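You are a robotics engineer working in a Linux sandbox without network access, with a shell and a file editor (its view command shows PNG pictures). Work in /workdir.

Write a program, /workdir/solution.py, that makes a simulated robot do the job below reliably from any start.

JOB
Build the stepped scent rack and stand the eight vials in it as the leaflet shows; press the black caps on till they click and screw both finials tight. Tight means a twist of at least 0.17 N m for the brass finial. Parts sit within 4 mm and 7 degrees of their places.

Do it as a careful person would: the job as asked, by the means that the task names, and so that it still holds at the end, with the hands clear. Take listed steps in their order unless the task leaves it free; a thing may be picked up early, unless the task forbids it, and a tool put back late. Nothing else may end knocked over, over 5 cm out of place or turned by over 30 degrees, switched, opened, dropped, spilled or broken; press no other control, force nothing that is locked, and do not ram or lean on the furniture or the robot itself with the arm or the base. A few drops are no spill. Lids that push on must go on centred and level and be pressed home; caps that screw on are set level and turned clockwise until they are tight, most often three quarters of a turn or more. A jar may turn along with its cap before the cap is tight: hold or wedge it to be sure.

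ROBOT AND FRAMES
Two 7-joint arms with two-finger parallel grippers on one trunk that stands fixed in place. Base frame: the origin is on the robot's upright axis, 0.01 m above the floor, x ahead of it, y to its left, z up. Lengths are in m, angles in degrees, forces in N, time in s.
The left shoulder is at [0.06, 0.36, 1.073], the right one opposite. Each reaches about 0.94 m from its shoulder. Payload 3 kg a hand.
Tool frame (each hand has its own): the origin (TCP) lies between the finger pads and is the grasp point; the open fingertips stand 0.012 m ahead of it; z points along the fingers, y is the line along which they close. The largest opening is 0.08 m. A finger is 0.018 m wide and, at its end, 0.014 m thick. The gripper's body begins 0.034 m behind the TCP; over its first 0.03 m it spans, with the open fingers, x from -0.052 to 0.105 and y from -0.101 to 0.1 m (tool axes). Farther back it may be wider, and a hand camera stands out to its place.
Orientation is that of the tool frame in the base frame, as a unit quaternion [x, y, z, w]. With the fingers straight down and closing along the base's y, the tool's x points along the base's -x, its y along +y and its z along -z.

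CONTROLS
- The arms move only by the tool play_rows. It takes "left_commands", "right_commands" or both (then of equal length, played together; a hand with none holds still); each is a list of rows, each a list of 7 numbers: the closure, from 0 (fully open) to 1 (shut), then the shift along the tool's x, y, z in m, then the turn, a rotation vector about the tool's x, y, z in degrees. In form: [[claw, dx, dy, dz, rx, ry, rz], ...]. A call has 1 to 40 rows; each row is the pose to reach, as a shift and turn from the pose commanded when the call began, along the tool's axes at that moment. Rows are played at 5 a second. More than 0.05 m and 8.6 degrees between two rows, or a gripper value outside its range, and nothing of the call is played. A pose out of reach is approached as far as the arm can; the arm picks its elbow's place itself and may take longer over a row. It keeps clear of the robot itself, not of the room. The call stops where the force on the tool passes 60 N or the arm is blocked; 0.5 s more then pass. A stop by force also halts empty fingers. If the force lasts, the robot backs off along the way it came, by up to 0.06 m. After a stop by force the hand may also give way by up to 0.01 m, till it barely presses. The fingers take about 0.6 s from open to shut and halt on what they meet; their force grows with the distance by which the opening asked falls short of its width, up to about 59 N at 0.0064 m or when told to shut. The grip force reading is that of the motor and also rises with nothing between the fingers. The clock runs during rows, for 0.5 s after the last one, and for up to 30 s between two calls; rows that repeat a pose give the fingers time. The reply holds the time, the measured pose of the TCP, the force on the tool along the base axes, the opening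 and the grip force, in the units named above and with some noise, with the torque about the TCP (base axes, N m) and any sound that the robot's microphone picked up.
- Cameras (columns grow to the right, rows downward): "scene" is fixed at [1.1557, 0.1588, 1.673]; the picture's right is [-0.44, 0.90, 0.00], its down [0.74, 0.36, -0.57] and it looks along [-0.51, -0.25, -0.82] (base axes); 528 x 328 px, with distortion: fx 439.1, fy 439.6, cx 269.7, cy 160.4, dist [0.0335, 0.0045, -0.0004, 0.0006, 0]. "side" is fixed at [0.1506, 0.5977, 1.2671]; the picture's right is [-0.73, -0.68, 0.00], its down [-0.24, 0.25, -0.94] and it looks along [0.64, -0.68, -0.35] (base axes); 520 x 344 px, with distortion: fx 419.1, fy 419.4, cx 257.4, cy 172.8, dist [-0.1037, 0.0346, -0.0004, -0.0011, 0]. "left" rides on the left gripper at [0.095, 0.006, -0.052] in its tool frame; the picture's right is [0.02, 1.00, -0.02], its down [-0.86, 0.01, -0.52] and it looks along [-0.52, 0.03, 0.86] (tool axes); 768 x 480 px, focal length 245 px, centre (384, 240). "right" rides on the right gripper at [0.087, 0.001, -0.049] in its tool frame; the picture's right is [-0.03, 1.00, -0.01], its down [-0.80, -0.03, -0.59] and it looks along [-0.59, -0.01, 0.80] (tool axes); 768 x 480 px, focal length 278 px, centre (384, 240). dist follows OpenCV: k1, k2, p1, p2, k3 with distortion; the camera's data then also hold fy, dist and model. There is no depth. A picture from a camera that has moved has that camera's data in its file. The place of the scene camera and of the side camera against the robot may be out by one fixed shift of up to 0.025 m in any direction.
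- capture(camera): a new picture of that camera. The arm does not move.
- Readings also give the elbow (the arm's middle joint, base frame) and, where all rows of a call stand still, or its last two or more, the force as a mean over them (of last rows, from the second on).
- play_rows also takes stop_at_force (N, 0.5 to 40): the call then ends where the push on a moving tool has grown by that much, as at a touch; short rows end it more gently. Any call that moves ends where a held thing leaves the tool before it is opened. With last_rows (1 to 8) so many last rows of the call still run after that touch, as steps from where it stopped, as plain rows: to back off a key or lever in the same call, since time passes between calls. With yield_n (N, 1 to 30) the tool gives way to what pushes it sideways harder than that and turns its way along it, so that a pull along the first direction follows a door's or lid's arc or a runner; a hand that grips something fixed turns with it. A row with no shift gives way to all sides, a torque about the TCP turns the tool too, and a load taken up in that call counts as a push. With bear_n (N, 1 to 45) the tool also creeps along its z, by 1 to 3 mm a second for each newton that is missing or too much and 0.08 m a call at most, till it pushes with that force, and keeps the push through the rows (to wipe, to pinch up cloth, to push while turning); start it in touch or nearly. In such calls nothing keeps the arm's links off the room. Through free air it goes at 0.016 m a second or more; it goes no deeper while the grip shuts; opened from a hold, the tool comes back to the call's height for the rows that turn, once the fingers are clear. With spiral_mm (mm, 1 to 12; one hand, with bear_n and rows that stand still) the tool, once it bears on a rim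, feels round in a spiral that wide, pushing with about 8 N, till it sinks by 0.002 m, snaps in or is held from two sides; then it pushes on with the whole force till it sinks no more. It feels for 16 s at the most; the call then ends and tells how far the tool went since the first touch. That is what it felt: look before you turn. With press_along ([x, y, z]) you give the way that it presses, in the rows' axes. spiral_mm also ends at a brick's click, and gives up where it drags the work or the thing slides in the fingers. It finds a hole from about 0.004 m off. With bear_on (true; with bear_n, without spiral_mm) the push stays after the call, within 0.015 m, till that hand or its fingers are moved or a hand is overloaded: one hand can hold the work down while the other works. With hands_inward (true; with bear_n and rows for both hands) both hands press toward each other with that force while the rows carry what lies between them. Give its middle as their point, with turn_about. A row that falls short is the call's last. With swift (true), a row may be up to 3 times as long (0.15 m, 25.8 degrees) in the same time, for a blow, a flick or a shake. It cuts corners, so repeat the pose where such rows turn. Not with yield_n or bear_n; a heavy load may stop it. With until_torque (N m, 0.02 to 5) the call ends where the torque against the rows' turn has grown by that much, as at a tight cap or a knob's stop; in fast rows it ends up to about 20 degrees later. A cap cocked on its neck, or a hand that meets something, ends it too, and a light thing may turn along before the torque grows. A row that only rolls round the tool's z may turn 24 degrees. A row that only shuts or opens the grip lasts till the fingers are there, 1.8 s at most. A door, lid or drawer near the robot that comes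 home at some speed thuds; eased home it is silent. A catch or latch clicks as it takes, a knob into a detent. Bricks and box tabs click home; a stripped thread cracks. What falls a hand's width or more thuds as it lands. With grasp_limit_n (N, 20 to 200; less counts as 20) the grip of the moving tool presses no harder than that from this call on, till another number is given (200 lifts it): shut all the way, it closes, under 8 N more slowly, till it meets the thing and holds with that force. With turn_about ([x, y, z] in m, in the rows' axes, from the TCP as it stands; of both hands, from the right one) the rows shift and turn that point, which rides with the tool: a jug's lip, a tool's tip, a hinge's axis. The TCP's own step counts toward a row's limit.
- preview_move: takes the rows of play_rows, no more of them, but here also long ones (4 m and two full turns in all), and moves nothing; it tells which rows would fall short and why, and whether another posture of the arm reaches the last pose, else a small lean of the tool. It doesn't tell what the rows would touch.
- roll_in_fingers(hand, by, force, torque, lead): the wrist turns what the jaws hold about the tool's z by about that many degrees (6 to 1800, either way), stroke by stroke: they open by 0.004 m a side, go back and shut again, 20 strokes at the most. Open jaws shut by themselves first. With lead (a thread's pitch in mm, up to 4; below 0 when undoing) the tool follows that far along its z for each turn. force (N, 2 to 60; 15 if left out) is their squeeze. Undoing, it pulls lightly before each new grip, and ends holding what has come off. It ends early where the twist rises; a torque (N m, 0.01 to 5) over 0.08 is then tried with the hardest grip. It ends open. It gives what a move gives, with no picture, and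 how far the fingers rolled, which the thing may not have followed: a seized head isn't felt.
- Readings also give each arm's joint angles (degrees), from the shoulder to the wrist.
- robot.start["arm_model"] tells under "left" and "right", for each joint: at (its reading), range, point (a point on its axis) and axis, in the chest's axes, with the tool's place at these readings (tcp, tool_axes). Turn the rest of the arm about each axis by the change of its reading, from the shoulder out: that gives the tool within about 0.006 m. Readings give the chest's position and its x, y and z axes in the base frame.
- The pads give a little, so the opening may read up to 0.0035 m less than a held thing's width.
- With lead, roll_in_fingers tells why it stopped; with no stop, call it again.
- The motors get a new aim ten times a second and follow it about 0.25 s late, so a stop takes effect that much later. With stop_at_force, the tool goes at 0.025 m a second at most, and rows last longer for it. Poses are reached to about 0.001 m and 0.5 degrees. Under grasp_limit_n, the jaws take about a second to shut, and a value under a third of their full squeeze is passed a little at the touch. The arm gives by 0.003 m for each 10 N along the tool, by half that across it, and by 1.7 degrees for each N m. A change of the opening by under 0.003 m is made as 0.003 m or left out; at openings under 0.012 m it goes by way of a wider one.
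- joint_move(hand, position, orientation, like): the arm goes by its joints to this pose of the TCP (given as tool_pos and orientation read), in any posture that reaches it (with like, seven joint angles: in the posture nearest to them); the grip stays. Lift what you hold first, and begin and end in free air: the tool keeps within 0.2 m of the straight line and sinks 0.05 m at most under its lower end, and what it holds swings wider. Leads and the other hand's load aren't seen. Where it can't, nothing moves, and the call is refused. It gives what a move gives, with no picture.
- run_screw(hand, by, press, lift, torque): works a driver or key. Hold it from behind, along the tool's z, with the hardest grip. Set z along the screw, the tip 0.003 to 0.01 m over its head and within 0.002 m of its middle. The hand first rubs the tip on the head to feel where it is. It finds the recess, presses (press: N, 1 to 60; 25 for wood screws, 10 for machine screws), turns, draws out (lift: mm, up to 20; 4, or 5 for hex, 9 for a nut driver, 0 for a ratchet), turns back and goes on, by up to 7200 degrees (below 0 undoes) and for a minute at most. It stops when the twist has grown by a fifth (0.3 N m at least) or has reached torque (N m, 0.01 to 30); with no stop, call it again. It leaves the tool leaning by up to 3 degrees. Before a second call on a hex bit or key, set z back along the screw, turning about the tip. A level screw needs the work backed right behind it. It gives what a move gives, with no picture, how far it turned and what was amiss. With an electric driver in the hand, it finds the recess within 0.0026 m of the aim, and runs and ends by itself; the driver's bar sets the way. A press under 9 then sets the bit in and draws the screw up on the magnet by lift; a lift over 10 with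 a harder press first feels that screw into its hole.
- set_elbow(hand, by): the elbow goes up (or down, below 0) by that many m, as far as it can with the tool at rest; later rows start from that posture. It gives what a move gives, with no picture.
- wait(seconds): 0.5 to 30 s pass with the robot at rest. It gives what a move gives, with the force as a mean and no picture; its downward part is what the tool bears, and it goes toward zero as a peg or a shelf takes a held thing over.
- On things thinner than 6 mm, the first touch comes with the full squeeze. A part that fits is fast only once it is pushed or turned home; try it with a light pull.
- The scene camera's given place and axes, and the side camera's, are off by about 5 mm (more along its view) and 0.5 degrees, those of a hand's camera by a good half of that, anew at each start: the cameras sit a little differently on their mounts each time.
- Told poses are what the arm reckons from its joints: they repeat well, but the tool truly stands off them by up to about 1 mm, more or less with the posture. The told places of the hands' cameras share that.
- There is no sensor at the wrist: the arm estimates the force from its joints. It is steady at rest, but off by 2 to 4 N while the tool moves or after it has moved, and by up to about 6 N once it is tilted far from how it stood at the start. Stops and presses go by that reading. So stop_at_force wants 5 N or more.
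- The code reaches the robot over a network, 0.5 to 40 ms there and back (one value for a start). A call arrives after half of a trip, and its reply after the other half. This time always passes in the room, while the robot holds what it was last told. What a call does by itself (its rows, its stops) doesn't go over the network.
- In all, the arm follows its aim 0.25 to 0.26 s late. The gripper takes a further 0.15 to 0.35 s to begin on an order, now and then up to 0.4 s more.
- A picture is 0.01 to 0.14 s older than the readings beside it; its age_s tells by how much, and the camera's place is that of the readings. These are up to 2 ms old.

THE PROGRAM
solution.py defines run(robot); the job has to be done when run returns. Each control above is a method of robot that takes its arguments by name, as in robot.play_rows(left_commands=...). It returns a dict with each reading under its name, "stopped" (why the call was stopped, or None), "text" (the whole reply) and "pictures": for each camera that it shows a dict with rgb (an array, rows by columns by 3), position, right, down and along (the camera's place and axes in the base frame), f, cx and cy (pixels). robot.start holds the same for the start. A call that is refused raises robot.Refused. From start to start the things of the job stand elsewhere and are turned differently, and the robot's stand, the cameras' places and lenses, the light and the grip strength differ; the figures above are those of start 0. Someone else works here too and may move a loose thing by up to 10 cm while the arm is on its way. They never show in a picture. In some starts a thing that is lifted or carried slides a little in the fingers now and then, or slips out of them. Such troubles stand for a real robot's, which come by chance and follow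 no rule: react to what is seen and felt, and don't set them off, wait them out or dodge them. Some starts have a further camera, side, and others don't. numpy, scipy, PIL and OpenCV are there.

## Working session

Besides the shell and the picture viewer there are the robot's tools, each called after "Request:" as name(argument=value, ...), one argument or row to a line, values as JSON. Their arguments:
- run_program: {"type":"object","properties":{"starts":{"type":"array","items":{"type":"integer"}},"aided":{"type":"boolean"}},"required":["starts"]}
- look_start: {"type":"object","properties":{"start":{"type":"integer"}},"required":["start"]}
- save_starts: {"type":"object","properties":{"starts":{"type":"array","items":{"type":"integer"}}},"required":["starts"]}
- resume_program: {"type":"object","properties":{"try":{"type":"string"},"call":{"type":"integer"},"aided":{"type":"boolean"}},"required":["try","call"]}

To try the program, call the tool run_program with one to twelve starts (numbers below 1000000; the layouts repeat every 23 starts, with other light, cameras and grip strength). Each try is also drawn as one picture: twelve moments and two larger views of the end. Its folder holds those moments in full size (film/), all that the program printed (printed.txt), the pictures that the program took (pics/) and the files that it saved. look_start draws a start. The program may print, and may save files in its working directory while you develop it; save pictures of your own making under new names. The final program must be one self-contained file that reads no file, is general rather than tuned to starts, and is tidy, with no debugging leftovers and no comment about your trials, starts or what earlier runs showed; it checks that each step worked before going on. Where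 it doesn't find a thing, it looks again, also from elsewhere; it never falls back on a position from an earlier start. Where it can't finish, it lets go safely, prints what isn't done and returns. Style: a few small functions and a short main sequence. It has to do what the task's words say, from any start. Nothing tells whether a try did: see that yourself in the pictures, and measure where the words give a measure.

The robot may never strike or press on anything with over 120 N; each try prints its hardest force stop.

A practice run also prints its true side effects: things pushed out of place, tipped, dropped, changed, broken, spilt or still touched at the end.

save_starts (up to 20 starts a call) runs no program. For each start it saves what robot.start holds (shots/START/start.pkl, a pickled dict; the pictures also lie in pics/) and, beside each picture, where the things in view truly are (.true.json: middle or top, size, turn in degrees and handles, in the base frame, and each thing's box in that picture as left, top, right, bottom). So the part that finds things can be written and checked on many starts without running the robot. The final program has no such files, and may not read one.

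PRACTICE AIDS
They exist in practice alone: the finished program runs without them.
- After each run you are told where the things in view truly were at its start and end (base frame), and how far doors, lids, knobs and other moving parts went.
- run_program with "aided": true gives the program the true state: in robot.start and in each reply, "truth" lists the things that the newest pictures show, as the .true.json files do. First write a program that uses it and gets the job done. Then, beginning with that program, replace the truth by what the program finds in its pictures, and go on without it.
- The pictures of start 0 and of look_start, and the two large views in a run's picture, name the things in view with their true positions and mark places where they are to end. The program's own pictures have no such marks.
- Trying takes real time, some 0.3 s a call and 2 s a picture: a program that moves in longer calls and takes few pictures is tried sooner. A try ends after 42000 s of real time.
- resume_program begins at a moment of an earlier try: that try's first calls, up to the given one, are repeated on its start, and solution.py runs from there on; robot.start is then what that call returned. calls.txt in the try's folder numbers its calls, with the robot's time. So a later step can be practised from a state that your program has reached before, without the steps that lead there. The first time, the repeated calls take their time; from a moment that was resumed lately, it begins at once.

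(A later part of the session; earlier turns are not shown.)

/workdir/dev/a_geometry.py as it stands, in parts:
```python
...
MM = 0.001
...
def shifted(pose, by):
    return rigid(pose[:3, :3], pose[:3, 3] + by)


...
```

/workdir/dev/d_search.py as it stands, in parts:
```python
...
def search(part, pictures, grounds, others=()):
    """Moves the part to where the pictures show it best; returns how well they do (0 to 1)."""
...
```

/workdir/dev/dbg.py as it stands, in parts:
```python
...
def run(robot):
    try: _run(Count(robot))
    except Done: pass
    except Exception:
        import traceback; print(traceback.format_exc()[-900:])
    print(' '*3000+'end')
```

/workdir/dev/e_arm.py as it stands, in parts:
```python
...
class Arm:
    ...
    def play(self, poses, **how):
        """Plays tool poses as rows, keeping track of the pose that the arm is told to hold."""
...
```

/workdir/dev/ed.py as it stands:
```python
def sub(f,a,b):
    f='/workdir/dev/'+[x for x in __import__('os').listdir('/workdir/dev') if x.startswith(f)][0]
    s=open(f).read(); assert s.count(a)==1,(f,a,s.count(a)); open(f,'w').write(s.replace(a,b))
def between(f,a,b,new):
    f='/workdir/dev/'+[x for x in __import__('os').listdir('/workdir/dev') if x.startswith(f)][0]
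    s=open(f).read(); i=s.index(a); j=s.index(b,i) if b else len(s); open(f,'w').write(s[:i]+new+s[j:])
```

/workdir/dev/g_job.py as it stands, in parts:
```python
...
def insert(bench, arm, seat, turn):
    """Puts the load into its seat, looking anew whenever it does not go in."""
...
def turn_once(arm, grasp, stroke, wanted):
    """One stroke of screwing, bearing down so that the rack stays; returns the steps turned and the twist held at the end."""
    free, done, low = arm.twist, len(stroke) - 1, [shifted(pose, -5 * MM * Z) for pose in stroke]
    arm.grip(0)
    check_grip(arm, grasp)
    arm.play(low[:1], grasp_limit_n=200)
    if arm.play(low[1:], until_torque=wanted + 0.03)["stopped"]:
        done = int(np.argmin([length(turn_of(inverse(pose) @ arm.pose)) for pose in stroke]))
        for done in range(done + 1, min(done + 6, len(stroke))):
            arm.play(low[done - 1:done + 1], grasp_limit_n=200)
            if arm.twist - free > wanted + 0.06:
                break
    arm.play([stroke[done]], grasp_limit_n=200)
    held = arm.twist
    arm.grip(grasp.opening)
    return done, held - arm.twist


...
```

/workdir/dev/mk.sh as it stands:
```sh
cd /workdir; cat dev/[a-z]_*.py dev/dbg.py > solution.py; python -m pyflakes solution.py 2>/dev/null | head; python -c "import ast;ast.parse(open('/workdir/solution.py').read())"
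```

Request:
run_program(
  starts=[63,64,62,53],
)

```text
start 63: the program ran to its end; ended at 1372 s after 828 calls; force stops 0; side effects: none; picture: runs/030_start63/film.png
truly, at the start (base frame, m): stepped side middle [0.787, -0.133, 0.869], turned 93.0 degrees; stepped side middle [0.792, -0.103, 0.869], turned 89.0 degrees; three well rail middle [0.689, -0.548, 0.832], turned 90.0 degrees; red essence vial middle [0.798, -0.022, 0.843], turned 126.0 degrees; green essence vial middle [0.673, -0.049, 0.843], turned -164.0 degrees; orange essence vial middle [0.829, 0.016, 0.843], turned 68.0 degrees; three well rail middle [0.815, -0.558, 0.832], turned -82.0 degrees; pink essence vial middle [0.779, 0.022, 0.843], turned -115.0 degrees; yellow essence vial middle [0.669, 0.001, 0.843], turned 26.0 degrees; teal essence vial middle [0.84, -0.047, 0.843], turned -142.0 degrees; two well rail middle [0.747, -0.543, 0.832], turned -87.0 degrees; purple essence vial middle [0.734, 0.023, 0.843], turned -61.0 degrees; blue essence vial middle [0.742, -0.069, 0.843], turned -169.0 degrees; black pin cap middle [0.663, -0.196, 0.826], turned 0.0 degrees; black pin cap middle [0.688, -0.095, 0.826], turned -111.0 degrees; black pin cap middle [0.681, -0.39, 0.826], turned 149.0 degrees
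truly, at the end (base frame, m): stepped side middle [0.783, -0.221, 0.875], turned -89.0 degrees; stepped side middle [0.785, -0.389, 0.875], turned -89.0 degrees; three well rail middle [0.747, -0.305, 0.857], turned 91.0 degrees; red essence vial middle [0.746, -0.26, 0.879], turned 97.0 degrees; green essence vial middle [0.747, -0.305, 0.879], turned -178.0 degrees; orange essence vial middle [0.748, -0.35, 0.879], turned 39.0 degrees; three well rail middle [0.784, -0.305, 0.884], turned -90.0 degrees; pink essence vial middle [0.784, -0.26, 0.905], turned -129.0 degrees; yellow essence vial middle [0.784, -0.305, 0.905], turned 12.0 degrees; teal essence vial middle [0.784, -0.349, 0.905], turned -156.0 degrees; two well rail middle [0.822, -0.304, 0.91], turned -90.0 degrees; purple essence vial middle [0.821, -0.279, 0.932], turned -75.0 degrees; blue essence vial middle [0.821, -0.33, 0.932], turned -168.0 degrees; black pin cap middle [0.745, -0.221, 0.871], turned -14.0 degrees; black pin cap middle [0.785, -0.389, 0.898], turned -173.0 degrees; black pin cap middle [0.748, -0.39, 0.871], turned 92.0 degrees
                                                                                                                                                                                                                                                                                                                                                                                                                                                                                                                                                                                                                                                                                                                                                                                                                                                                                                                                                                                                                                                                                                                                                                                                                                                                                                            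                                                                                                                                                                                                                                                                                                                                                                                                                                                                                                                                                                                                                                                                                                                                                                                                                                                                                                                                                                                                                                                                                                                                                                                                                                                                                    end

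start 64: the program ran to its end; ended at 1198 s after 703 calls; force stops 0; side effects: none; picture: runs/030_start64/film.png
truly, at the start (base frame, m): stepped side middle [0.698, -0.102, 0.884], turned 88.0 degrees; stepped side middle [0.7, -0.051, 0.884], turned 88.0 degrees; three well rail middle [0.729, -0.502, 0.845], turned 75.0 degrees; red essence vial middle [0.586, 0.053, 0.857], turned 105.0 degrees; yellow essence vial middle [0.778, 0.001, 0.857], turned -52.0 degrees; orange essence vial middle [0.727, -0.001, 0.857], turned -38.0 degrees; three well rail middle [0.647, -0.5, 0.845], turned 88.0 degrees; pink essence vial middle [0.772, 0.069, 0.857], turned -11.0 degrees; green essence vial middle [0.627, 0.059, 0.857], turned -97.0 degrees; purple essence vial middle [0.674, 0.063, 0.857], turned 126.0 degrees; two well rail middle [0.572, -0.519, 0.845], turned -78.0 degrees; teal essence vial middle [0.682, -0.002, 0.857], turned 50.0 degrees; blue essence vial middle [0.557, -0.011, 0.857], turned 127.0 degrees; black pin cap middle [0.593, -0.164, 0.839], turned 50.0 degrees; black pin cap middle [0.557, -0.203, 0.839], turned 80.0 degrees; black pin cap middle [0.623, -0.073, 0.839], turned 24.0 degrees
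truly, at the end (base frame, m): stepped side middle [0.7, -0.169, 0.89], turned -93.0 degrees; stepped side middle [0.692, -0.345, 0.89], turned -93.0 degrees; three well rail middle [0.697, -0.258, 0.899], turned 87.0 degrees; red essence vial middle [0.66, -0.208, 0.894], turned 87.0 degrees; yellow essence vial middle [0.658, -0.256, 0.894], turned -55.0 degrees; orange essence vial middle [0.655, -0.302, 0.894], turned -72.0 degrees; three well rail middle [0.658, -0.256, 0.871], turned 87.0 degrees; pink essence vial middle [0.699, -0.211, 0.921], turned -61.0 degrees; green essence vial middle [0.697, -0.257, 0.921], turned -115.0 degrees; purple essence vial middle [0.695, -0.304, 0.921], turned 93.0 degrees; two well rail middle [0.736, -0.258, 0.926], turned -93.0 degrees; teal essence vial middle [0.737, -0.23, 0.948], turned 32.0 degrees; blue essence vial middle [0.734, -0.285, 0.948], turned 109.0 degrees; black pin cap middle [0.692, -0.345, 0.913], turned 62.0 degrees; black pin cap middle [0.661, -0.168, 0.886], turned 62.0 degrees; black pin cap middle [0.7, -0.169, 0.913], turned -37.0 degrees
                                                                                                                                                                                                                                                                                                                                                                                                                                                                                                                                                                                                                                                                                                                                                                                                                                                                                                                                                                                                                                                                                                                                                                                                                                                                                                                    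                                                                                                                                                                                                                                                                                                                                                                                                                                                                                                                                                                                                                                                                                                                                                                                                                                                                                                                                                                                                                                                                                                                                                                                                                                                                            end

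start 62: the program ran to its end; ended at 1521 s after 944 calls; force stops 0; side effects: none; picture: runs/030_start62/film.png
truly, at the start (base frame, m): stepped side middle [0.823, 0.097, 0.877], turned 90.0 degrees; stepped side middle [0.815, 0.174, 0.877], turned 95.0 degrees; three well rail middle [0.818, -0.298, 0.838], turned 82.0 degrees; red essence vial middle [0.688, 0.24, 0.85], turned 92.0 degrees; green essence vial middle [0.677, 0.273, 0.85], turned 1.0 degrees; orange essence vial middle [0.861, 0.217, 0.85], turned 47.0 degrees; three well rail middle [0.714, -0.35, 0.833], turned 106.0 degrees; pink essence vial middle [0.811, 0.229, 0.85], turned 67.0 degrees; yellow essence vial middle [0.806, 0.265, 0.85], turned 53.0 degrees; teal essence vial middle [0.75, 0.212, 0.85], turned 54.0 degrees; two well rail middle [0.886, -0.29, 0.838], turned 90.0 degrees; purple essence vial middle [0.844, 0.273, 0.85], turned -63.0 degrees; blue essence vial middle [0.697, 0.188, 0.85], turned -47.0 degrees; black pin cap middle [0.675, 0.144, 0.832], turned -114.0 degrees; black pin cap middle [0.657, 0.082, 0.824], turned 76.0 degrees; black pin cap middle [0.667, 0.001, 0.824], turned 8.0 degrees
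truly, at the end (base frame, m): stepped side middle [0.848, -0.122, 0.883], turned -82.0 degrees; stepped side middle [0.823, 0.052, 0.883], turned -82.0 degrees; three well rail middle [0.796, -0.04, 0.865], turned 98.0 degrees; red essence vial middle [0.788, 0.007, 0.887], turned 100.0 degrees; green essence vial middle [0.796, -0.039, 0.887], turned 25.0 degrees; orange essence vial middle [0.803, -0.087, 0.887], turned 61.0 degrees; three well rail middle [0.836, -0.035, 0.892], turned 98.0 degrees; pink essence vial middle [0.83, 0.011, 0.915], turned 105.0 degrees; yellow essence vial middle [0.836, -0.036, 0.915], turned 91.0 degrees; teal essence vial middle [0.843, -0.082, 0.915], turned 19.0 degrees; two well rail middle [0.874, -0.028, 0.919], turned 99.0 degrees; purple essence vial middle [0.87, -0.002, 0.942], turned -79.0 degrees; blue essence vial middle [0.879, -0.055, 0.942], turned -54.0 degrees; black pin cap middle [0.784, 0.047, 0.879], turned -132.0 degrees; black pin cap middle [0.809, -0.127, 0.879], turned 84.0 degrees; black pin cap middle [0.823, 0.052, 0.907], turned -14.0 degrees
                                                                                                                                                                                                                                                                                                                                                                                                                                                                                                                                                                                                                                                                                                                                                                                                                                                                                                                                                                                                                                                                                                                                                                                                                                                                                                                     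                                                                                                                                                                                                                                                                                                                                                                                                                                                                                                                                                                                                                                                                                                                                                                                                                                                                                                                                                                                                                                                                                                                                                                                                                                                                           end

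start 53: the program ran to its end; ended at 1533 s after 888 calls; force stops 0; side effects: none; picture: runs/030_start53/film.png
truly, at the start (base frame, m): stepped side middle [0.754, 0.044, 0.875], turned 91.0 degrees; stepped side middle [0.756, 0.096, 0.875], turned 94.0 degrees; three well rail middle [0.817, -0.349, 0.837], turned 91.0 degrees; red essence vial middle [0.726, 0.168, 0.848], turned -82.0 degrees; teal essence vial middle [0.689, 0.123, 0.848], turned -56.0 degrees; purple essence vial middle [0.792, 0.214, 0.848], turned 160.0 degrees; three well rail middle [0.656, -0.356, 0.837], turned 90.0 degrees; pink essence vial middle [0.679, 0.181, 0.848], turned 103.0 degrees; orange essence vial middle [0.747, 0.125, 0.848], turned 39.0 degrees; green essence vial middle [0.651, 0.11, 0.848], turned -77.0 degrees; two well rail middle [0.734, -0.378, 0.837], turned 106.0 degrees; yellow essence vial middle [0.619, 0.144, 0.848], turned 29.0 degrees; blue essence vial middle [0.792, 0.164, 0.848], turned 151.0 degrees; black pin cap middle [0.768, 0.003, 0.83], turned 167.0 degrees; black pin cap middle [0.599, 0.059, 0.823], turned -129.0 degrees; black pin cap middle [0.654, -0.096, 0.83], turned 114.0 degrees
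truly, at the end (base frame, m): stepped side middle [0.783, -0.208, 0.88], turned -85.0 degrees; stepped side middle [0.769, -0.037, 0.88], turned -86.0 degrees; three well rail middle [0.776, -0.123, 0.889], turned 95.0 degrees; red essence vial middle [0.734, -0.08, 0.885], turned -77.0 degrees; teal essence vial middle [0.739, -0.126, 0.885], turned -66.0 degrees; purple essence vial middle [0.742, -0.172, 0.885], turned 149.0 degrees; three well rail middle [0.738, -0.126, 0.863], turned 95.0 degrees; pink essence vial middle [0.772, -0.076, 0.911], turned 48.0 degrees; orange essence vial middle [0.776, -0.123, 0.911], turned -1.0 degrees; green essence vial middle [0.78, -0.168, 0.911], turned -101.0 degrees; two well rail middle [0.814, -0.119, 0.916], turned 95.0 degrees; yellow essence vial middle [0.812, -0.093, 0.938], turned 34.0 degrees; blue essence vial middle [0.816, -0.146, 0.938], turned 138.0 degrees; black pin cap middle [0.769, -0.037, 0.904], turned -76.0 degrees; black pin cap middle [0.783, -0.208, 0.904], turned -107.0 degrees; black pin cap middle [0.731, -0.039, 0.877], turned 104.0 degrees
                                                                                                                                                                                                                                                                                                                                                                                                                                                                                                                                                                                                                                                                                                                                                                                                                                                                                                                                                                                                                                                                                                                                                                                                                                                                                                              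                                                                                                                                                                                                                                                                                                                                                                                                                                                                                                                                                                                                                                                                                                                                                                                                                                                                                                                                                                                                                                                                                                                                                                                                                                                                                  end
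```

```bash
cd /workdir && cp solution.py tmp/sol_030.py; python dev/log.py 030 | cut -c1-2000; for s in 62 53 63; do grep -E " rack |== " runs/030_start$s/printed.txt | awk '{if($2=="==") printf "|%s", substr($NF,1,1); else printf " %s", $(NF-2)}'; echo; done
```

```text
### 030_start53 found(brass finial 0.62 [618.3 -342.3 829.4] yaw 41.0 tilt 40) lf0.53|S39/14|S62/19 left 8[w10/19 -176/12>2/12]|R88/24|R112/29 OFF@123/31([-4.9 -23.7 -83.1] [0.2 -0.3 1.] stopped in row 5 (right hand): the held thing left the tool; the commanded pose is now the measur) LOST@123/31(0.0 [-4.3 22.5 96.9] stopped in row 5 (right hand): the held thing left the tool; the commanded pose is now the measured one) TROUBLE@123/31(maple three well rail: it slipped out of the fingers)|C174/46 p37|C199/49 set(0.06 d[11.5 0.5 4.5] r[0. 0. -0.1]) sought@204/51(0.95 d[2.9 -54.3 -0.8] r[0. 0. -0.]) p35|C229/54 p33|C255/57 left RELAY 35[w15/21 105/48>-133/48] h1:1.9 p41|R307/63|F329/68 placed(0.85 d[-0.4 -0.1 7.1] r[0. 0. 14.9]) stroke@350/73(right 26 152 0) tw(2655.0 3 0.19) tw(2685.0 1 0.22) tw(2715.0 1 0.25) tw(2745.0 2 0.31)|F471/75 right RELAY 11[w24/33 77/13>2/18] right RELAY 10[w24/33 -18/10>2/12] stroke@513/85(right 19 93 25) tw(2647.5 11 0.21). tw(2707.5 1 0.15) tw(2737.5 2 0.15) tw(2767.5 3 0.28) tw(2797.5 4 0.37)|V left RELAY 9[w23/32 -30/0>-28/0]|V|V|V|V|V left 8[w11/21 -15/25>-25/25]|V OFF@841/120([-1.8 -2.4 1.1] [0.1 -0.1 0.3])|V DONE@888/130()

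### 030_start62 found(maple three well rail 0.74 [714.6 -351.2 833.1] yaw 16.3 tilt 15) found(purple vial 0.61 [843.5 272.7 850.4] yaw -81.7 tilt 0) found(brass finial 0.58 [691.9 -118.9 836.9] yaw -162.1 tilt 0) lf0.51|S41/14 left RELAY 14[w10/20 0/0>-175/0] OFF@45/14([1.9 -2. 1.5] [-0.1 -0. 0.1]) slid@57/17(0.81 d[0.7 0.3 -2.] r[-0.4 0.8 0.3])|S86/22 left RELAY 14[w10/20 5/0>-175/0] h1:3.4|R132/30 held(0.17 d[-0.1 0.8 -0.] r[-0.1 -0.1 -0.2]) slid@147/33(0.82 d[0.4 -0.1 4.6] r[-0. 0.5 0.1])|R156/35|C177/40 p12|C199/43|C222/46 p6|C247/49|R271/52 right 11[w30/41 0/32>5/32] mouth(0.53 d[-1.9 -0.6 -0.2] r[0. 0. 0.])|F296/57 stroke@317/62(right 14 65 40). tw(915.0 9 0.15) tw(2565.0 12 0.22) tw(2595.0 1 0.22) tw(2625.0 1 0.21) tw(2655.0 2 0.47)|F518/64 stroke@544/69(left 15 31 40) tw(525.0 14 0.13). tw(2557.5 5 0.22) tw(2587.5 1 0.18) tw(2617.5 2 0.38)|V right 7[w23/33 30/25>24/25]|V left 12[w12/22 -7/32>-22/32]|V left RELAY 10[w23/33 -15/0>-25/0] set(0.64 d[-1.3 -0. 0.8] r[-0.1 0.1 0.])|V left 8[w23/33 -45/25>-7/25]|V set(0.67 d[0.7 -0.6 -0.3] r[0. 0. -0.])|V left 9[w12/22 -15/25>-7/25] held(0.44 d[0.4 -0. -0.5] r[-0.2 0.4 0.]) slid@865/102(0.79 d[2.9 -0. 2.5] r[-0.4 -1. 0.])|V slid@886/107(0.61 d[0.2 0. 1.1] r[0. -9.3 0.]) OFF@887/107([1.6 1.3 -6.9] [0.2 -0.8 0.1] left hand out of reach, approached as far as the arm can: row 3 (row 3: the arm is stretched; short ) OFF@889/107([1.6 1.3 -9.1] [0.2 -0.8 0.1]) h1:10.7 h2:10.4 h3:10.1 OFF@895/107([3. 0.8 0.3] [0.4 -0.6 0.1]) h4:11.5 OFF@897/107([0.9 1.3 -11.6] [0.4 -0.6 0.1]) h5:10. OFF@899/107([1.9 1.5 -9.] [0. -0.6 -0.]) h6:10.8 h7:10.3 OFF@903/107([4. 2.2 -0.5] [0.1 -0.5 -0.] left hand out of reach, approached as far as the arm can: row 2 (row 2: the arm is stretched; short b) h8:10.3 OFF@905/107([4.6 2.3 -0.3] [0.1 -0.5 -0.])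 h9:9.9 h10:10.4 slid@911/108(0.79 d[0.2 -0.3 -0.7] r[-1.5 5.4 0.])|V DONE@944/115()

### 030_start63 lf0.51|S39/14|S62/19|R85/24|R106/29|C127/34 grip(0.0 14.8) TROUBLE@136/36(black cap: the fingers do not hold it) p38|C191/49 p39|C217/52 p36|C243/55 p33|R269/58|F291/63 stroke@312/68(right 26 142 0)..... tw(2287.5 9 0.21) tw(2317.5 1 0.33) tw(2347.5 1 0.35) tw(2377.5 1 0.32) rack(0.38)|F461/70 rack(0.24) TROUBLE@474/73(brass finial: the rack is not where it was) stroke@532/89(right 26 153 0)... tw(2280.0 22 0.3) tw(2310.0 1 0.32) tw(2340.0 3 0.44)|V|V|V|V|V|V|V|V DONE@828/131()

### 030_start64 found(brass finial 0.57 [511. -304.8 834.1] yaw 156.1 tilt 129) lf0.48|S39/14|S62/19|R85/24|R106/29 slid@118/32(0.88 d[0.5 0.1 0.9] r[0.3 3.1 0.2])|C127/34 p30|C151/37 p43|C177/40 p32|C202/43 p40|R228/46|F250/51 stroke@271/56(right 26 140 0). tw(2025.0 13 0.22) tw(2055.0 1 0.19) tw(2085.0 1 0.23) tw(2115.0 2 0.36)|F380/58 right RELAY 40[w24/34 -42/19>-2/20] right RELAY 17[w24/34 -3/25>-2/48] right RELAY 9[w24/34 -3/11>-2/6] set(0.85 d[3.2 0.1 -1.] r[0.1 17.1 0.1]) stroke@440/71(right 26 155 0) tw(2017.5 19 0.18) tw(2047.5 2 0.3) tw(2077.5 2 0.38)|V|V|V|V|V|V slid@649/101(0.85 d[1. 0.1 -1.7] r[0.1 -1. -0.])|V|V DONE@703/113()
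|s 4.8 4.8|s 5.0 4.9|r 4.8 4.7|r 4.7 4.6|c 4.6|c 5.0|c 4.9|c 5.0|r 5.1 5.1|f 5.1 5.2 8.7|f 8.7 8.7 8.7|v 8.2 8.2|v 8.5 8.5|v 8.3 8.3|v 8.3 8.4|v 8.4 8.4|v 8.2 8.5|v 8.4 8.3 8.5|v 8.5 8.4
|s 2.3 2.2|s 2.2 2.2|r 2.3 2.3|r 2.4 2.4 2.4|c 2.6|c 2.5|c 2.4|c 2.4|r 2.3 2.3|f 2.3 2.4 2.2|f 2.4 2.6 4.7|v 4.9 4.9|v 4.9 4.9|v 4.9 4.9|v 4.9 4.9|v 4.9 4.9|v 4.7 4.7|v 4.9 4.9|v 4.7 4.7
|s -0.9 -0.9|s -0.7 -0.7|r -0.8 -0.7|r -0.5 -0.5|c -0.8 -0.7|c -0.8|c -0.7|c -0.6|r -0.7 -0.7|f -0.7 -0.8 -0.5|f -1.0 where 3.2 3.4 3.4 0.7|v 0.8 0.8|v 0.8 0.8|v 0.9 0.9|v 0.9 0.9|v 0.9 0.9|v 0.9 1.0|v 0.9 0.9|v 0.9 0.9
```

```bash
cd /workdir && cat > dev/drift.py <<'E'
import sys,glob,re,numpy as np
for d in sorted(sum([glob.glob(f'/workdir/runs/{a}_start*') for a in sys.argv[1:]],[])):
    last=None; pend=None; out=''; k=0
    for l in open(d+'/printed.txt'):
        m=re.search(r'rack walnut base (\S+) \[(.*?)\] yaw (\S+)',l)
        if m and float(m.group(1))>.5:
            cur=np.array([*map(float,m.group(2).split()[:2]),float(m.group(3))])
            if pend:
                f=lambda c:c[:2]+.95*np.array([[np.cos(np.radians(c[2])),-np.sin(np.radians(c[2]))],[np.sin(np.radians(c[2])),np.cos(np.radians(c[2]))]])@(40,-90 if k==1 else 90)
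                out+=' | %s: finial %s yaw %.1f'%(pend,np.round(f(cur)-f(last),1),cur[2]-last[2]); pend=None
            last=cur
        if '== brass' in l: k+=1
        if ' stroke ' in l: pend=' '.join(l.split()[2:])
    print(d[-11:],out)
E
python dev/drift.py 025 027 030
```

```text
/025_start0  | right 19 81 25: finial [-0.5 -0.6] yaw 0.3 | left 17 37 40: finial [2.  0.2] yaw -0.3
025_start16  | right 14 65 40: finial [0.3 0.5] yaw 0.1 | left 14 28 40: finial [ 0.6 -1.4] yaw -0.4 | left 11 20 32: finial [ 2.5 -0.3] yaw -0.8
/025_start4  | right 23 88 6: finial [0.1 0.2] yaw 0.1 | right 19 89 25: finial [0.2 0.5] yaw -0.3
/025_start9  | right 26 143 0: finial [-0.1  0. ] yaw 0.0 | right 26 151 0: finial [0.7 0.1] yaw -0.3
027_start51  | right 12 59 48: finial [1.4 0.9] yaw 0.3 | left 14 30 48: finial [ 1.  -0.3] yaw -0.5
027_start59  | right 26 137 0: finial [-1.2  0. ] yaw -0.1 | right 26 152 0: finial [-0.8  0.9] yaw -0.3
027_start63  | right 26 142 0: finial [-0.6 -1. ] yaw -5.2 | right 26 99 0: finial [-1.6  0.9] yaw -3.9
027_start64  | right 26 140 0: finial [ 0.  -0.1] yaw 0.0
027_start66  | right 26 136 0: finial [-0.2 -0.8] yaw -0.3 | right 26 150 0: finial [0.2 0.3] yaw -0.3
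027_start67  | right 22 88 18: finial [ 0.6 -0.4] yaw 0.2 | right 16 81 25: finial [ 1.3 -0.9] yaw -0.4
027_start68  | right 26 141 0: finial [-0.2  0.6] yaw 0.1 | right 26 149 0: finial [-0.4  0.3] yaw -0.4
027_start83  | right 26 142 0: finial [-0.2 -0.4] yaw -0.2 | right 26 157 0: finial [ 0.  -0.2] yaw 0.2
030_start53  | right 26 152 0: finial [-1.3  0.2] yaw -0.2 | right 19 93 25: finial [2.7 3.7] yaw 2.1
030_start62  | right 14 65 40: finial [2.3 1.4] yaw 3.5 | left 15 31 40: finial [ 2.6 -0.2] yaw 0.0
030_start63  | right 26 142 0: finial [-11.7  -1.7] yaw 4.0 | right 26 153 0: finial [ 1.4 -0.6] yaw -2.7
030_start64  | right 26 140 0: finial [ 0.5 -0.1] yaw 0.0 | right 26 155 0: finial [0.9 0.4] yaw 0.0
```

```bash
cd /workdir && python - <<'E'
import sys; sys.path.insert(0,'dev')
from ed import *
sub('g_','[shifted(pose, -5 * MM * Z) for pose in stroke]','[shifted(pose, -3 * MM * Z) for pose in stroke]')
sub('g_','''    arm.play([stroke[done]], grasp_limit_n=200)
''','')
E
sed -i "s/print(' '\*3000+'end')/print('\\\\n'*600+'end')/" dev/dbg.py; tail -2 dev/dbg.py; sed -i "s/print('\\\\n'\*600+'end')/print(' '*3000+'end')/" dev/dbg.py; tail -1 dev/dbg.py; bash dev/mk.sh
```

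```text
        import traceback; print(traceback.format_exc()[-900:])
    print('\n'*600+'end')
    print(' '*3000+'end')
```

Request:
run_program(
  starts=[63,74,85,79],
)

```text
start 63: the program ran to its end; ended at 1185 s after 698 calls; force stops 0; side effects: none; picture: runs/031_start63/film.png
truly, at the start (base frame, m): stepped side middle [0.787, -0.133, 0.869], turned 93.0 degrees; stepped side middle [0.792, -0.103, 0.869], turned 89.0 degrees; three well rail middle [0.689, -0.548, 0.832], turned 90.0 degrees; red essence vial middle [0.798, -0.022, 0.843], turned 126.0 degrees; green essence vial middle [0.673, -0.049, 0.843], turned -164.0 degrees; orange essence vial middle [0.829, 0.016, 0.843], turned 68.0 degrees; three well rail middle [0.815, -0.558, 0.832], turned -82.0 degrees; pink essence vial middle [0.779, 0.022, 0.843], turned -115.0 degrees; yellow essence vial middle [0.669, 0.001, 0.843], turned 26.0 degrees; teal essence vial middle [0.84, -0.047, 0.843], turned -142.0 degrees; two well rail middle [0.747, -0.543, 0.832], turned -87.0 degrees; purple essence vial middle [0.734, 0.023, 0.843], turned -61.0 degrees; blue essence vial middle [0.742, -0.069, 0.843], turned -169.0 degrees; black pin cap middle [0.663, -0.196, 0.826], turned 0.0 degrees; black pin cap middle [0.688, -0.095, 0.826], turned -111.0 degrees; black pin cap middle [0.681, -0.39, 0.826], turned 149.0 degrees
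truly, at the end (base frame, m): stepped side middle [0.79, -0.219, 0.875], turned -89.0 degrees; stepped side middle [0.792, -0.388, 0.875], turned -89.0 degrees; three well rail middle [0.754, -0.303, 0.857], turned 91.0 degrees; red essence vial middle [0.753, -0.258, 0.879], turned 82.0 degrees; green essence vial middle [0.754, -0.304, 0.879], turned -179.0 degrees; orange essence vial middle [0.755, -0.348, 0.879], turned 39.0 degrees; three well rail middle [0.791, -0.303, 0.884], turned -89.0 degrees; pink essence vial middle [0.79, -0.258, 0.905], turned -144.0 degrees; yellow essence vial middle [0.792, -0.303, 0.905], turned 12.0 degrees; teal essence vial middle [0.792, -0.348, 0.905], turned -157.0 degrees; two well rail middle [0.829, -0.303, 0.91], turned -89.0 degrees; purple essence vial middle [0.827, -0.277, 0.932], turned -75.0 degrees; blue essence vial middle [0.828, -0.33, 0.932], turned -169.0 degrees; black pin cap middle [0.752, -0.22, 0.871], turned -15.0 degrees; black pin cap middle [0.792, -0.388, 0.898], turned -171.0 degrees; black pin cap middle [0.755, -0.388, 0.871], turned 150.0 degrees
                                                                                                                                                                                                                                                                                                                                                                                                                                                                                                                                                                                                                                                                                                                                                                                                                                                                                                                                                                                                                                                                                                                                                                                                                                                                                                          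                                                                                                                                                                                                                                                                                                                                                                                                                                                                                                                                                                                                                                                                                                                                                                                                                                                                                                                                                                                                                                                                                                                                                                                                                                                                                      end

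start 74: the program ran to its end; ended at 1697 s after 1044 calls; force stops 0; side effects: none; picture: runs/031_start74/film.png
truly, at the start (base frame, m): stepped side middle [0.835, 0.139, 0.886], turned 97.0 degrees; stepped side middle [0.819, 0.163, 0.886], turned 95.0 degrees; three well rail middle [0.929, -0.231, 0.85], turned -80.0 degrees; red essence vial middle [0.78, 0.252, 0.861], turned 4.0 degrees; green essence vial middle [0.709, 0.18, 0.861], turned 9.0 degrees; teal essence vial middle [0.706, 0.304, 0.861], turned 31.0 degrees; three well rail middle [0.787, -0.269, 0.85], turned 101.0 degrees; orange essence vial middle [0.842, 0.325, 0.861], turned 49.0 degrees; yellow essence vial middle [0.746, 0.27, 0.861], turned 68.0 degrees; blue essence vial middle [0.806, 0.277, 0.861], turned 40.0 degrees; two well rail middle [0.857, -0.243, 0.85], turned -85.0 degrees; pink essence vial middle [0.892, 0.243, 0.861], turned 20.0 degrees; purple essence vial middle [0.692, 0.246, 0.861], turned 178.0 degrees; black pin cap middle [0.684, 0.084, 0.836], turned 148.0 degrees; black pin cap middle [0.731, 0.075, 0.844], turned 164.0 degrees; black pin cap middle [0.701, -0.07, 0.836], turned 164.0 degrees
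truly, at the end (base frame, m): stepped side middle [0.846, 0.079, 0.892], turned -82.0 degrees; stepped side middle [0.871, -0.086, 0.892], turned -81.0 degrees; three well rail middle [0.859, -0.003, 0.901], turned -81.0 degrees; red essence vial middle [0.816, 0.036, 0.896], turned 12.0 degrees; green essence vial middle [0.821, -0.008, 0.896], turned 18.0 degrees; teal essence vial middle [0.829, -0.053, 0.896], turned 24.0 degrees; three well rail middle [0.822, -0.009, 0.875], turned 99.0 degrees; orange essence vial middle [0.853, 0.041, 0.922], turned 58.0 degrees; yellow essence vial middle [0.859, -0.003, 0.922], turned 76.0 degrees; blue essence vial middle [0.866, -0.047, 0.922], turned 7.0 degrees; two well rail middle [0.895, 0.002, 0.927], turned -81.0 degrees; pink essence vial middle [0.891, 0.028, 0.948], turned -32.0 degrees; purple essence vial middle [0.899, -0.023, 0.948], turned 156.0 degrees; black pin cap middle [0.846, 0.079, 0.915], turned 112.0 degrees; black pin cap middle [0.809, 0.074, 0.889], turned -176.0 degrees; black pin cap middle [0.834, -0.092, 0.889], turned 177.0 degrees
                                                                                                                                                                                                                                                                                                                                                                                                                                                                                                                                                                                                                                                                                                                                                                                                                                                                                                                                                                                                                                                                                                                                                                                                                                                                                                                    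                                                                                                                                                                                                                                                                                                                                                                                                                                                                                                                                                                                                                                                                                                                                                                                                                                                                                                                                                                                                                                                                                                                                                                                                                                                                            end

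start 85: the program ran to its end; ended at 910 s after 487 calls; force stops 0; side effects: organ finial0 on the floor; picture: runs/031_start85/film.png
truly, at the start (base frame, m): stepped side middle [0.823, 0.097, 0.877], turned 90.0 degrees; stepped side middle [0.815, 0.175, 0.877], turned 95.0 degrees; three well rail middle [0.819, -0.298, 0.838], turned 82.0 degrees; red essence vial middle [0.688, 0.24, 0.85], turned 92.0 degrees; green essence vial middle [0.677, 0.273, 0.85], turned 1.0 degrees; orange essence vial middle [0.86, 0.217, 0.85], turned 47.0 degrees; three well rail middle [0.716, -0.35, 0.833], turned 103.0 degrees; pink essence vial middle [0.811, 0.229, 0.85], turned 67.0 degrees; yellow essence vial middle [0.806, 0.265, 0.85], turned 53.0 degrees; teal essence vial middle [0.75, 0.212, 0.85], turned 54.0 degrees; two well rail middle [0.886, -0.29, 0.838], turned 90.0 degrees; purple essence vial middle [0.844, 0.273, 0.85], turned -63.0 degrees; blue essence vial middle [0.697, 0.188, 0.85], turned -47.0 degrees; black pin cap middle [0.675, 0.144, 0.832], turned -114.0 degrees; black pin cap middle [0.657, 0.082, 0.824], turned 76.0 degrees; black pin cap middle [0.667, 0.001, 0.824], turned 8.0 degrees
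truly, at the end (base frame, m): stepped side middle [0.844, -0.119, 0.883], turned -85.0 degrees; stepped side middle [0.829, 0.056, 0.883], turned -85.0 degrees; three well rail middle [0.798, -0.034, 0.865], turned 95.0 degrees; red essence vial middle [0.688, 0.24, 0.85], turned 92.0 degrees; green essence vial middle [0.677, 0.273, 0.85], turned 1.0 degrees; orange essence vial middle [0.861, 0.217, 0.85], turned 47.0 degrees; three well rail middle [0.837, -0.031, 0.892], turned 95.0 degrees; pink essence vial middle [0.811, 0.229, 0.85], turned 67.0 degrees; yellow essence vial middle [0.806, 0.265, 0.85], turned 53.0 degrees; teal essence vial middle [0.75, 0.212, 0.85], turned 54.0 degrees; two well rail middle [0.876, -0.027, 0.92], turned 95.0 degrees; purple essence vial middle [0.844, 0.273, 0.85], turned -63.0 degrees; blue essence vial middle [0.697, 0.188, 0.85], turned -47.0 degrees; black pin cap middle [0.79, 0.053, 0.879], turned -139.0 degrees; black pin cap middle [0.806, -0.122, 0.88], turned 81.0 degrees; black pin cap middle [0.829, 0.056, 0.907], turned -22.0 degrees
                                                                                                                                                                                                                                                                                                                                                                                                                                                                                                                                                                                                                                                                                                                                                                                                                                                                                                                                                                                                                                                                                                                                                                                                                                                                                                                                        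                                                                                                                                                                                                                                                                                                                                                                                                                                                                                                                                                                                                                                                                                                                                                                                                                                                                                                                                                                                                                                                                                                                                                                                                                                                        end

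start 79: the program ran to its end; ended at 1204 s after 678 calls; force stops 0; side effects: none; picture: runs/031_start79/film.png
truly, at the start (base frame, m): stepped side middle [0.739, -0.135, 0.875], turned 87.0 degrees; stepped side middle [0.73, -0.103, 0.875], turned 88.0 degrees; three well rail middle [0.686, -0.531, 0.836], turned -85.0 degrees; red essence vial middle [0.667, -0.032, 0.848], turned -156.0 degrees; purple essence vial middle [0.79, -0.024, 0.848], turned 34.0 degrees; teal essence vial middle [0.806, 0.037, 0.848], turned 10.0 degrees; three well rail middle [0.621, -0.518, 0.836], turned 88.0 degrees; orange essence vial middle [0.711, -0.061, 0.848], turned 79.0 degrees; green essence vial middle [0.606, -0.028, 0.848], turned -87.0 degrees; pink essence vial middle [0.748, 0.007, 0.848], turned 156.0 degrees; two well rail middle [0.755, -0.534, 0.836], turned -93.0 degrees; blue essence vial middle [0.683, 0.045, 0.848], turned -50.0 degrees; yellow essence vial middle [0.623, 0.035, 0.848], turned -168.0 degrees; black pin cap middle [0.579, -0.168, 0.822], turned -68.0 degrees; black pin cap middle [0.605, -0.116, 0.83], turned 131.0 degrees; black pin cap middle [0.646, -0.219, 0.83], turned 172.0 degrees
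truly, at the end (base frame, m): stepped side middle [0.732, -0.377, 0.88], turned -93.0 degrees; stepped side middle [0.74, -0.203, 0.88], turned -93.0 degrees; three well rail middle [0.698, -0.288, 0.862], turned -93.0 degrees; red essence vial middle [0.7, -0.241, 0.885], turned -175.0 degrees; purple essence vial middle [0.699, -0.288, 0.885], turned 16.0 degrees; teal essence vial middle [0.695, -0.334, 0.885], turned -23.0 degrees; three well rail middle [0.736, -0.29, 0.89], turned 87.0 degrees; orange essence vial middle [0.738, -0.244, 0.912], turned 62.0 degrees; green essence vial middle [0.736, -0.29, 0.912], turned -105.0 degrees; pink essence vial middle [0.734, -0.336, 0.912], turned 123.0 degrees; two well rail middle [0.774, -0.292, 0.917], turned -92.0 degrees; blue essence vial middle [0.775, -0.265, 0.939], turned -68.0 degrees; yellow essence vial middle [0.773, -0.319, 0.939], turned 174.0 degrees; black pin cap middle [0.74, -0.203, 0.904], turned -57.0 degrees; black pin cap middle [0.693, -0.375, 0.877], turned 114.0 degrees; black pin cap middle [0.701, -0.201, 0.877], turned 169.0 degrees
                                                                                                                                                                                                                                                                                                                                                                                                                                                                                                                                                                                                                                                                                                                                                                                                                                                                                                                                                                                                                                                                                                                                                                                                                                                                                                                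                                                                                                                                                                                                                                                                                                                                                                                                                                                                                                                                                                                                                                                                                                                                                                                                                                                                                                                                                                                                                                                                                                                                                                                                                                                                                end
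```

```bash
cd /workdir && ls dev && wc -l dev/[a-z]_*.py && python dev/log.py 031 85 | cut -c1-220 | tail -70
```

```text
a_geometry.py
b_shapes.py
base0.py
both.sh
c_vision.py
d_search.py
dbg.py
devlib.py
drift.py
e_arm.py
ed.py
f_plan.py
g_job.py
log.py
mk.sh
t1.py
t10.py
t11.py
t12.py
t13.py
t14.py
t15.py
t16.py
t17.py
t18.py
t19.py
t2.py
t20.py
t21.py
t22.py
t23.py
t24.py
t25.py
t26.py
t27.py
t28.py
t29.py
t3.py
t30.py
t4.py
t5.py
t6.py
t7.py
t8.py
t9.py
v.py
x1.py
x2.py
x3.py
x4.py
x5.py
x6.py
xlib.py
   97 dev/a_geometry.py
  198 dev/b_shapes.py
  217 dev/c_vision.py
  145 dev/d_search.py
  112 dev/e_arm.py
  191 dev/f_plan.py
  451 dev/g_job.py
 1411 total

### 031_start85 found(maple three well rail 0.70 [715.6 -349.5 834.5] yaw 12.9 tilt 17) lf0.44|S39/14 left RELAY 14[w10/20 0/0>-175/0] set(0.66 d[1. 0.6 -0.2] r[0.1 0.1 0.])|S84/22 left RELAY 14[w10/20 5/0>-175/0] set(0.
Not done: brass finial: no hand can get at it. That step and those after it are left undone.
```

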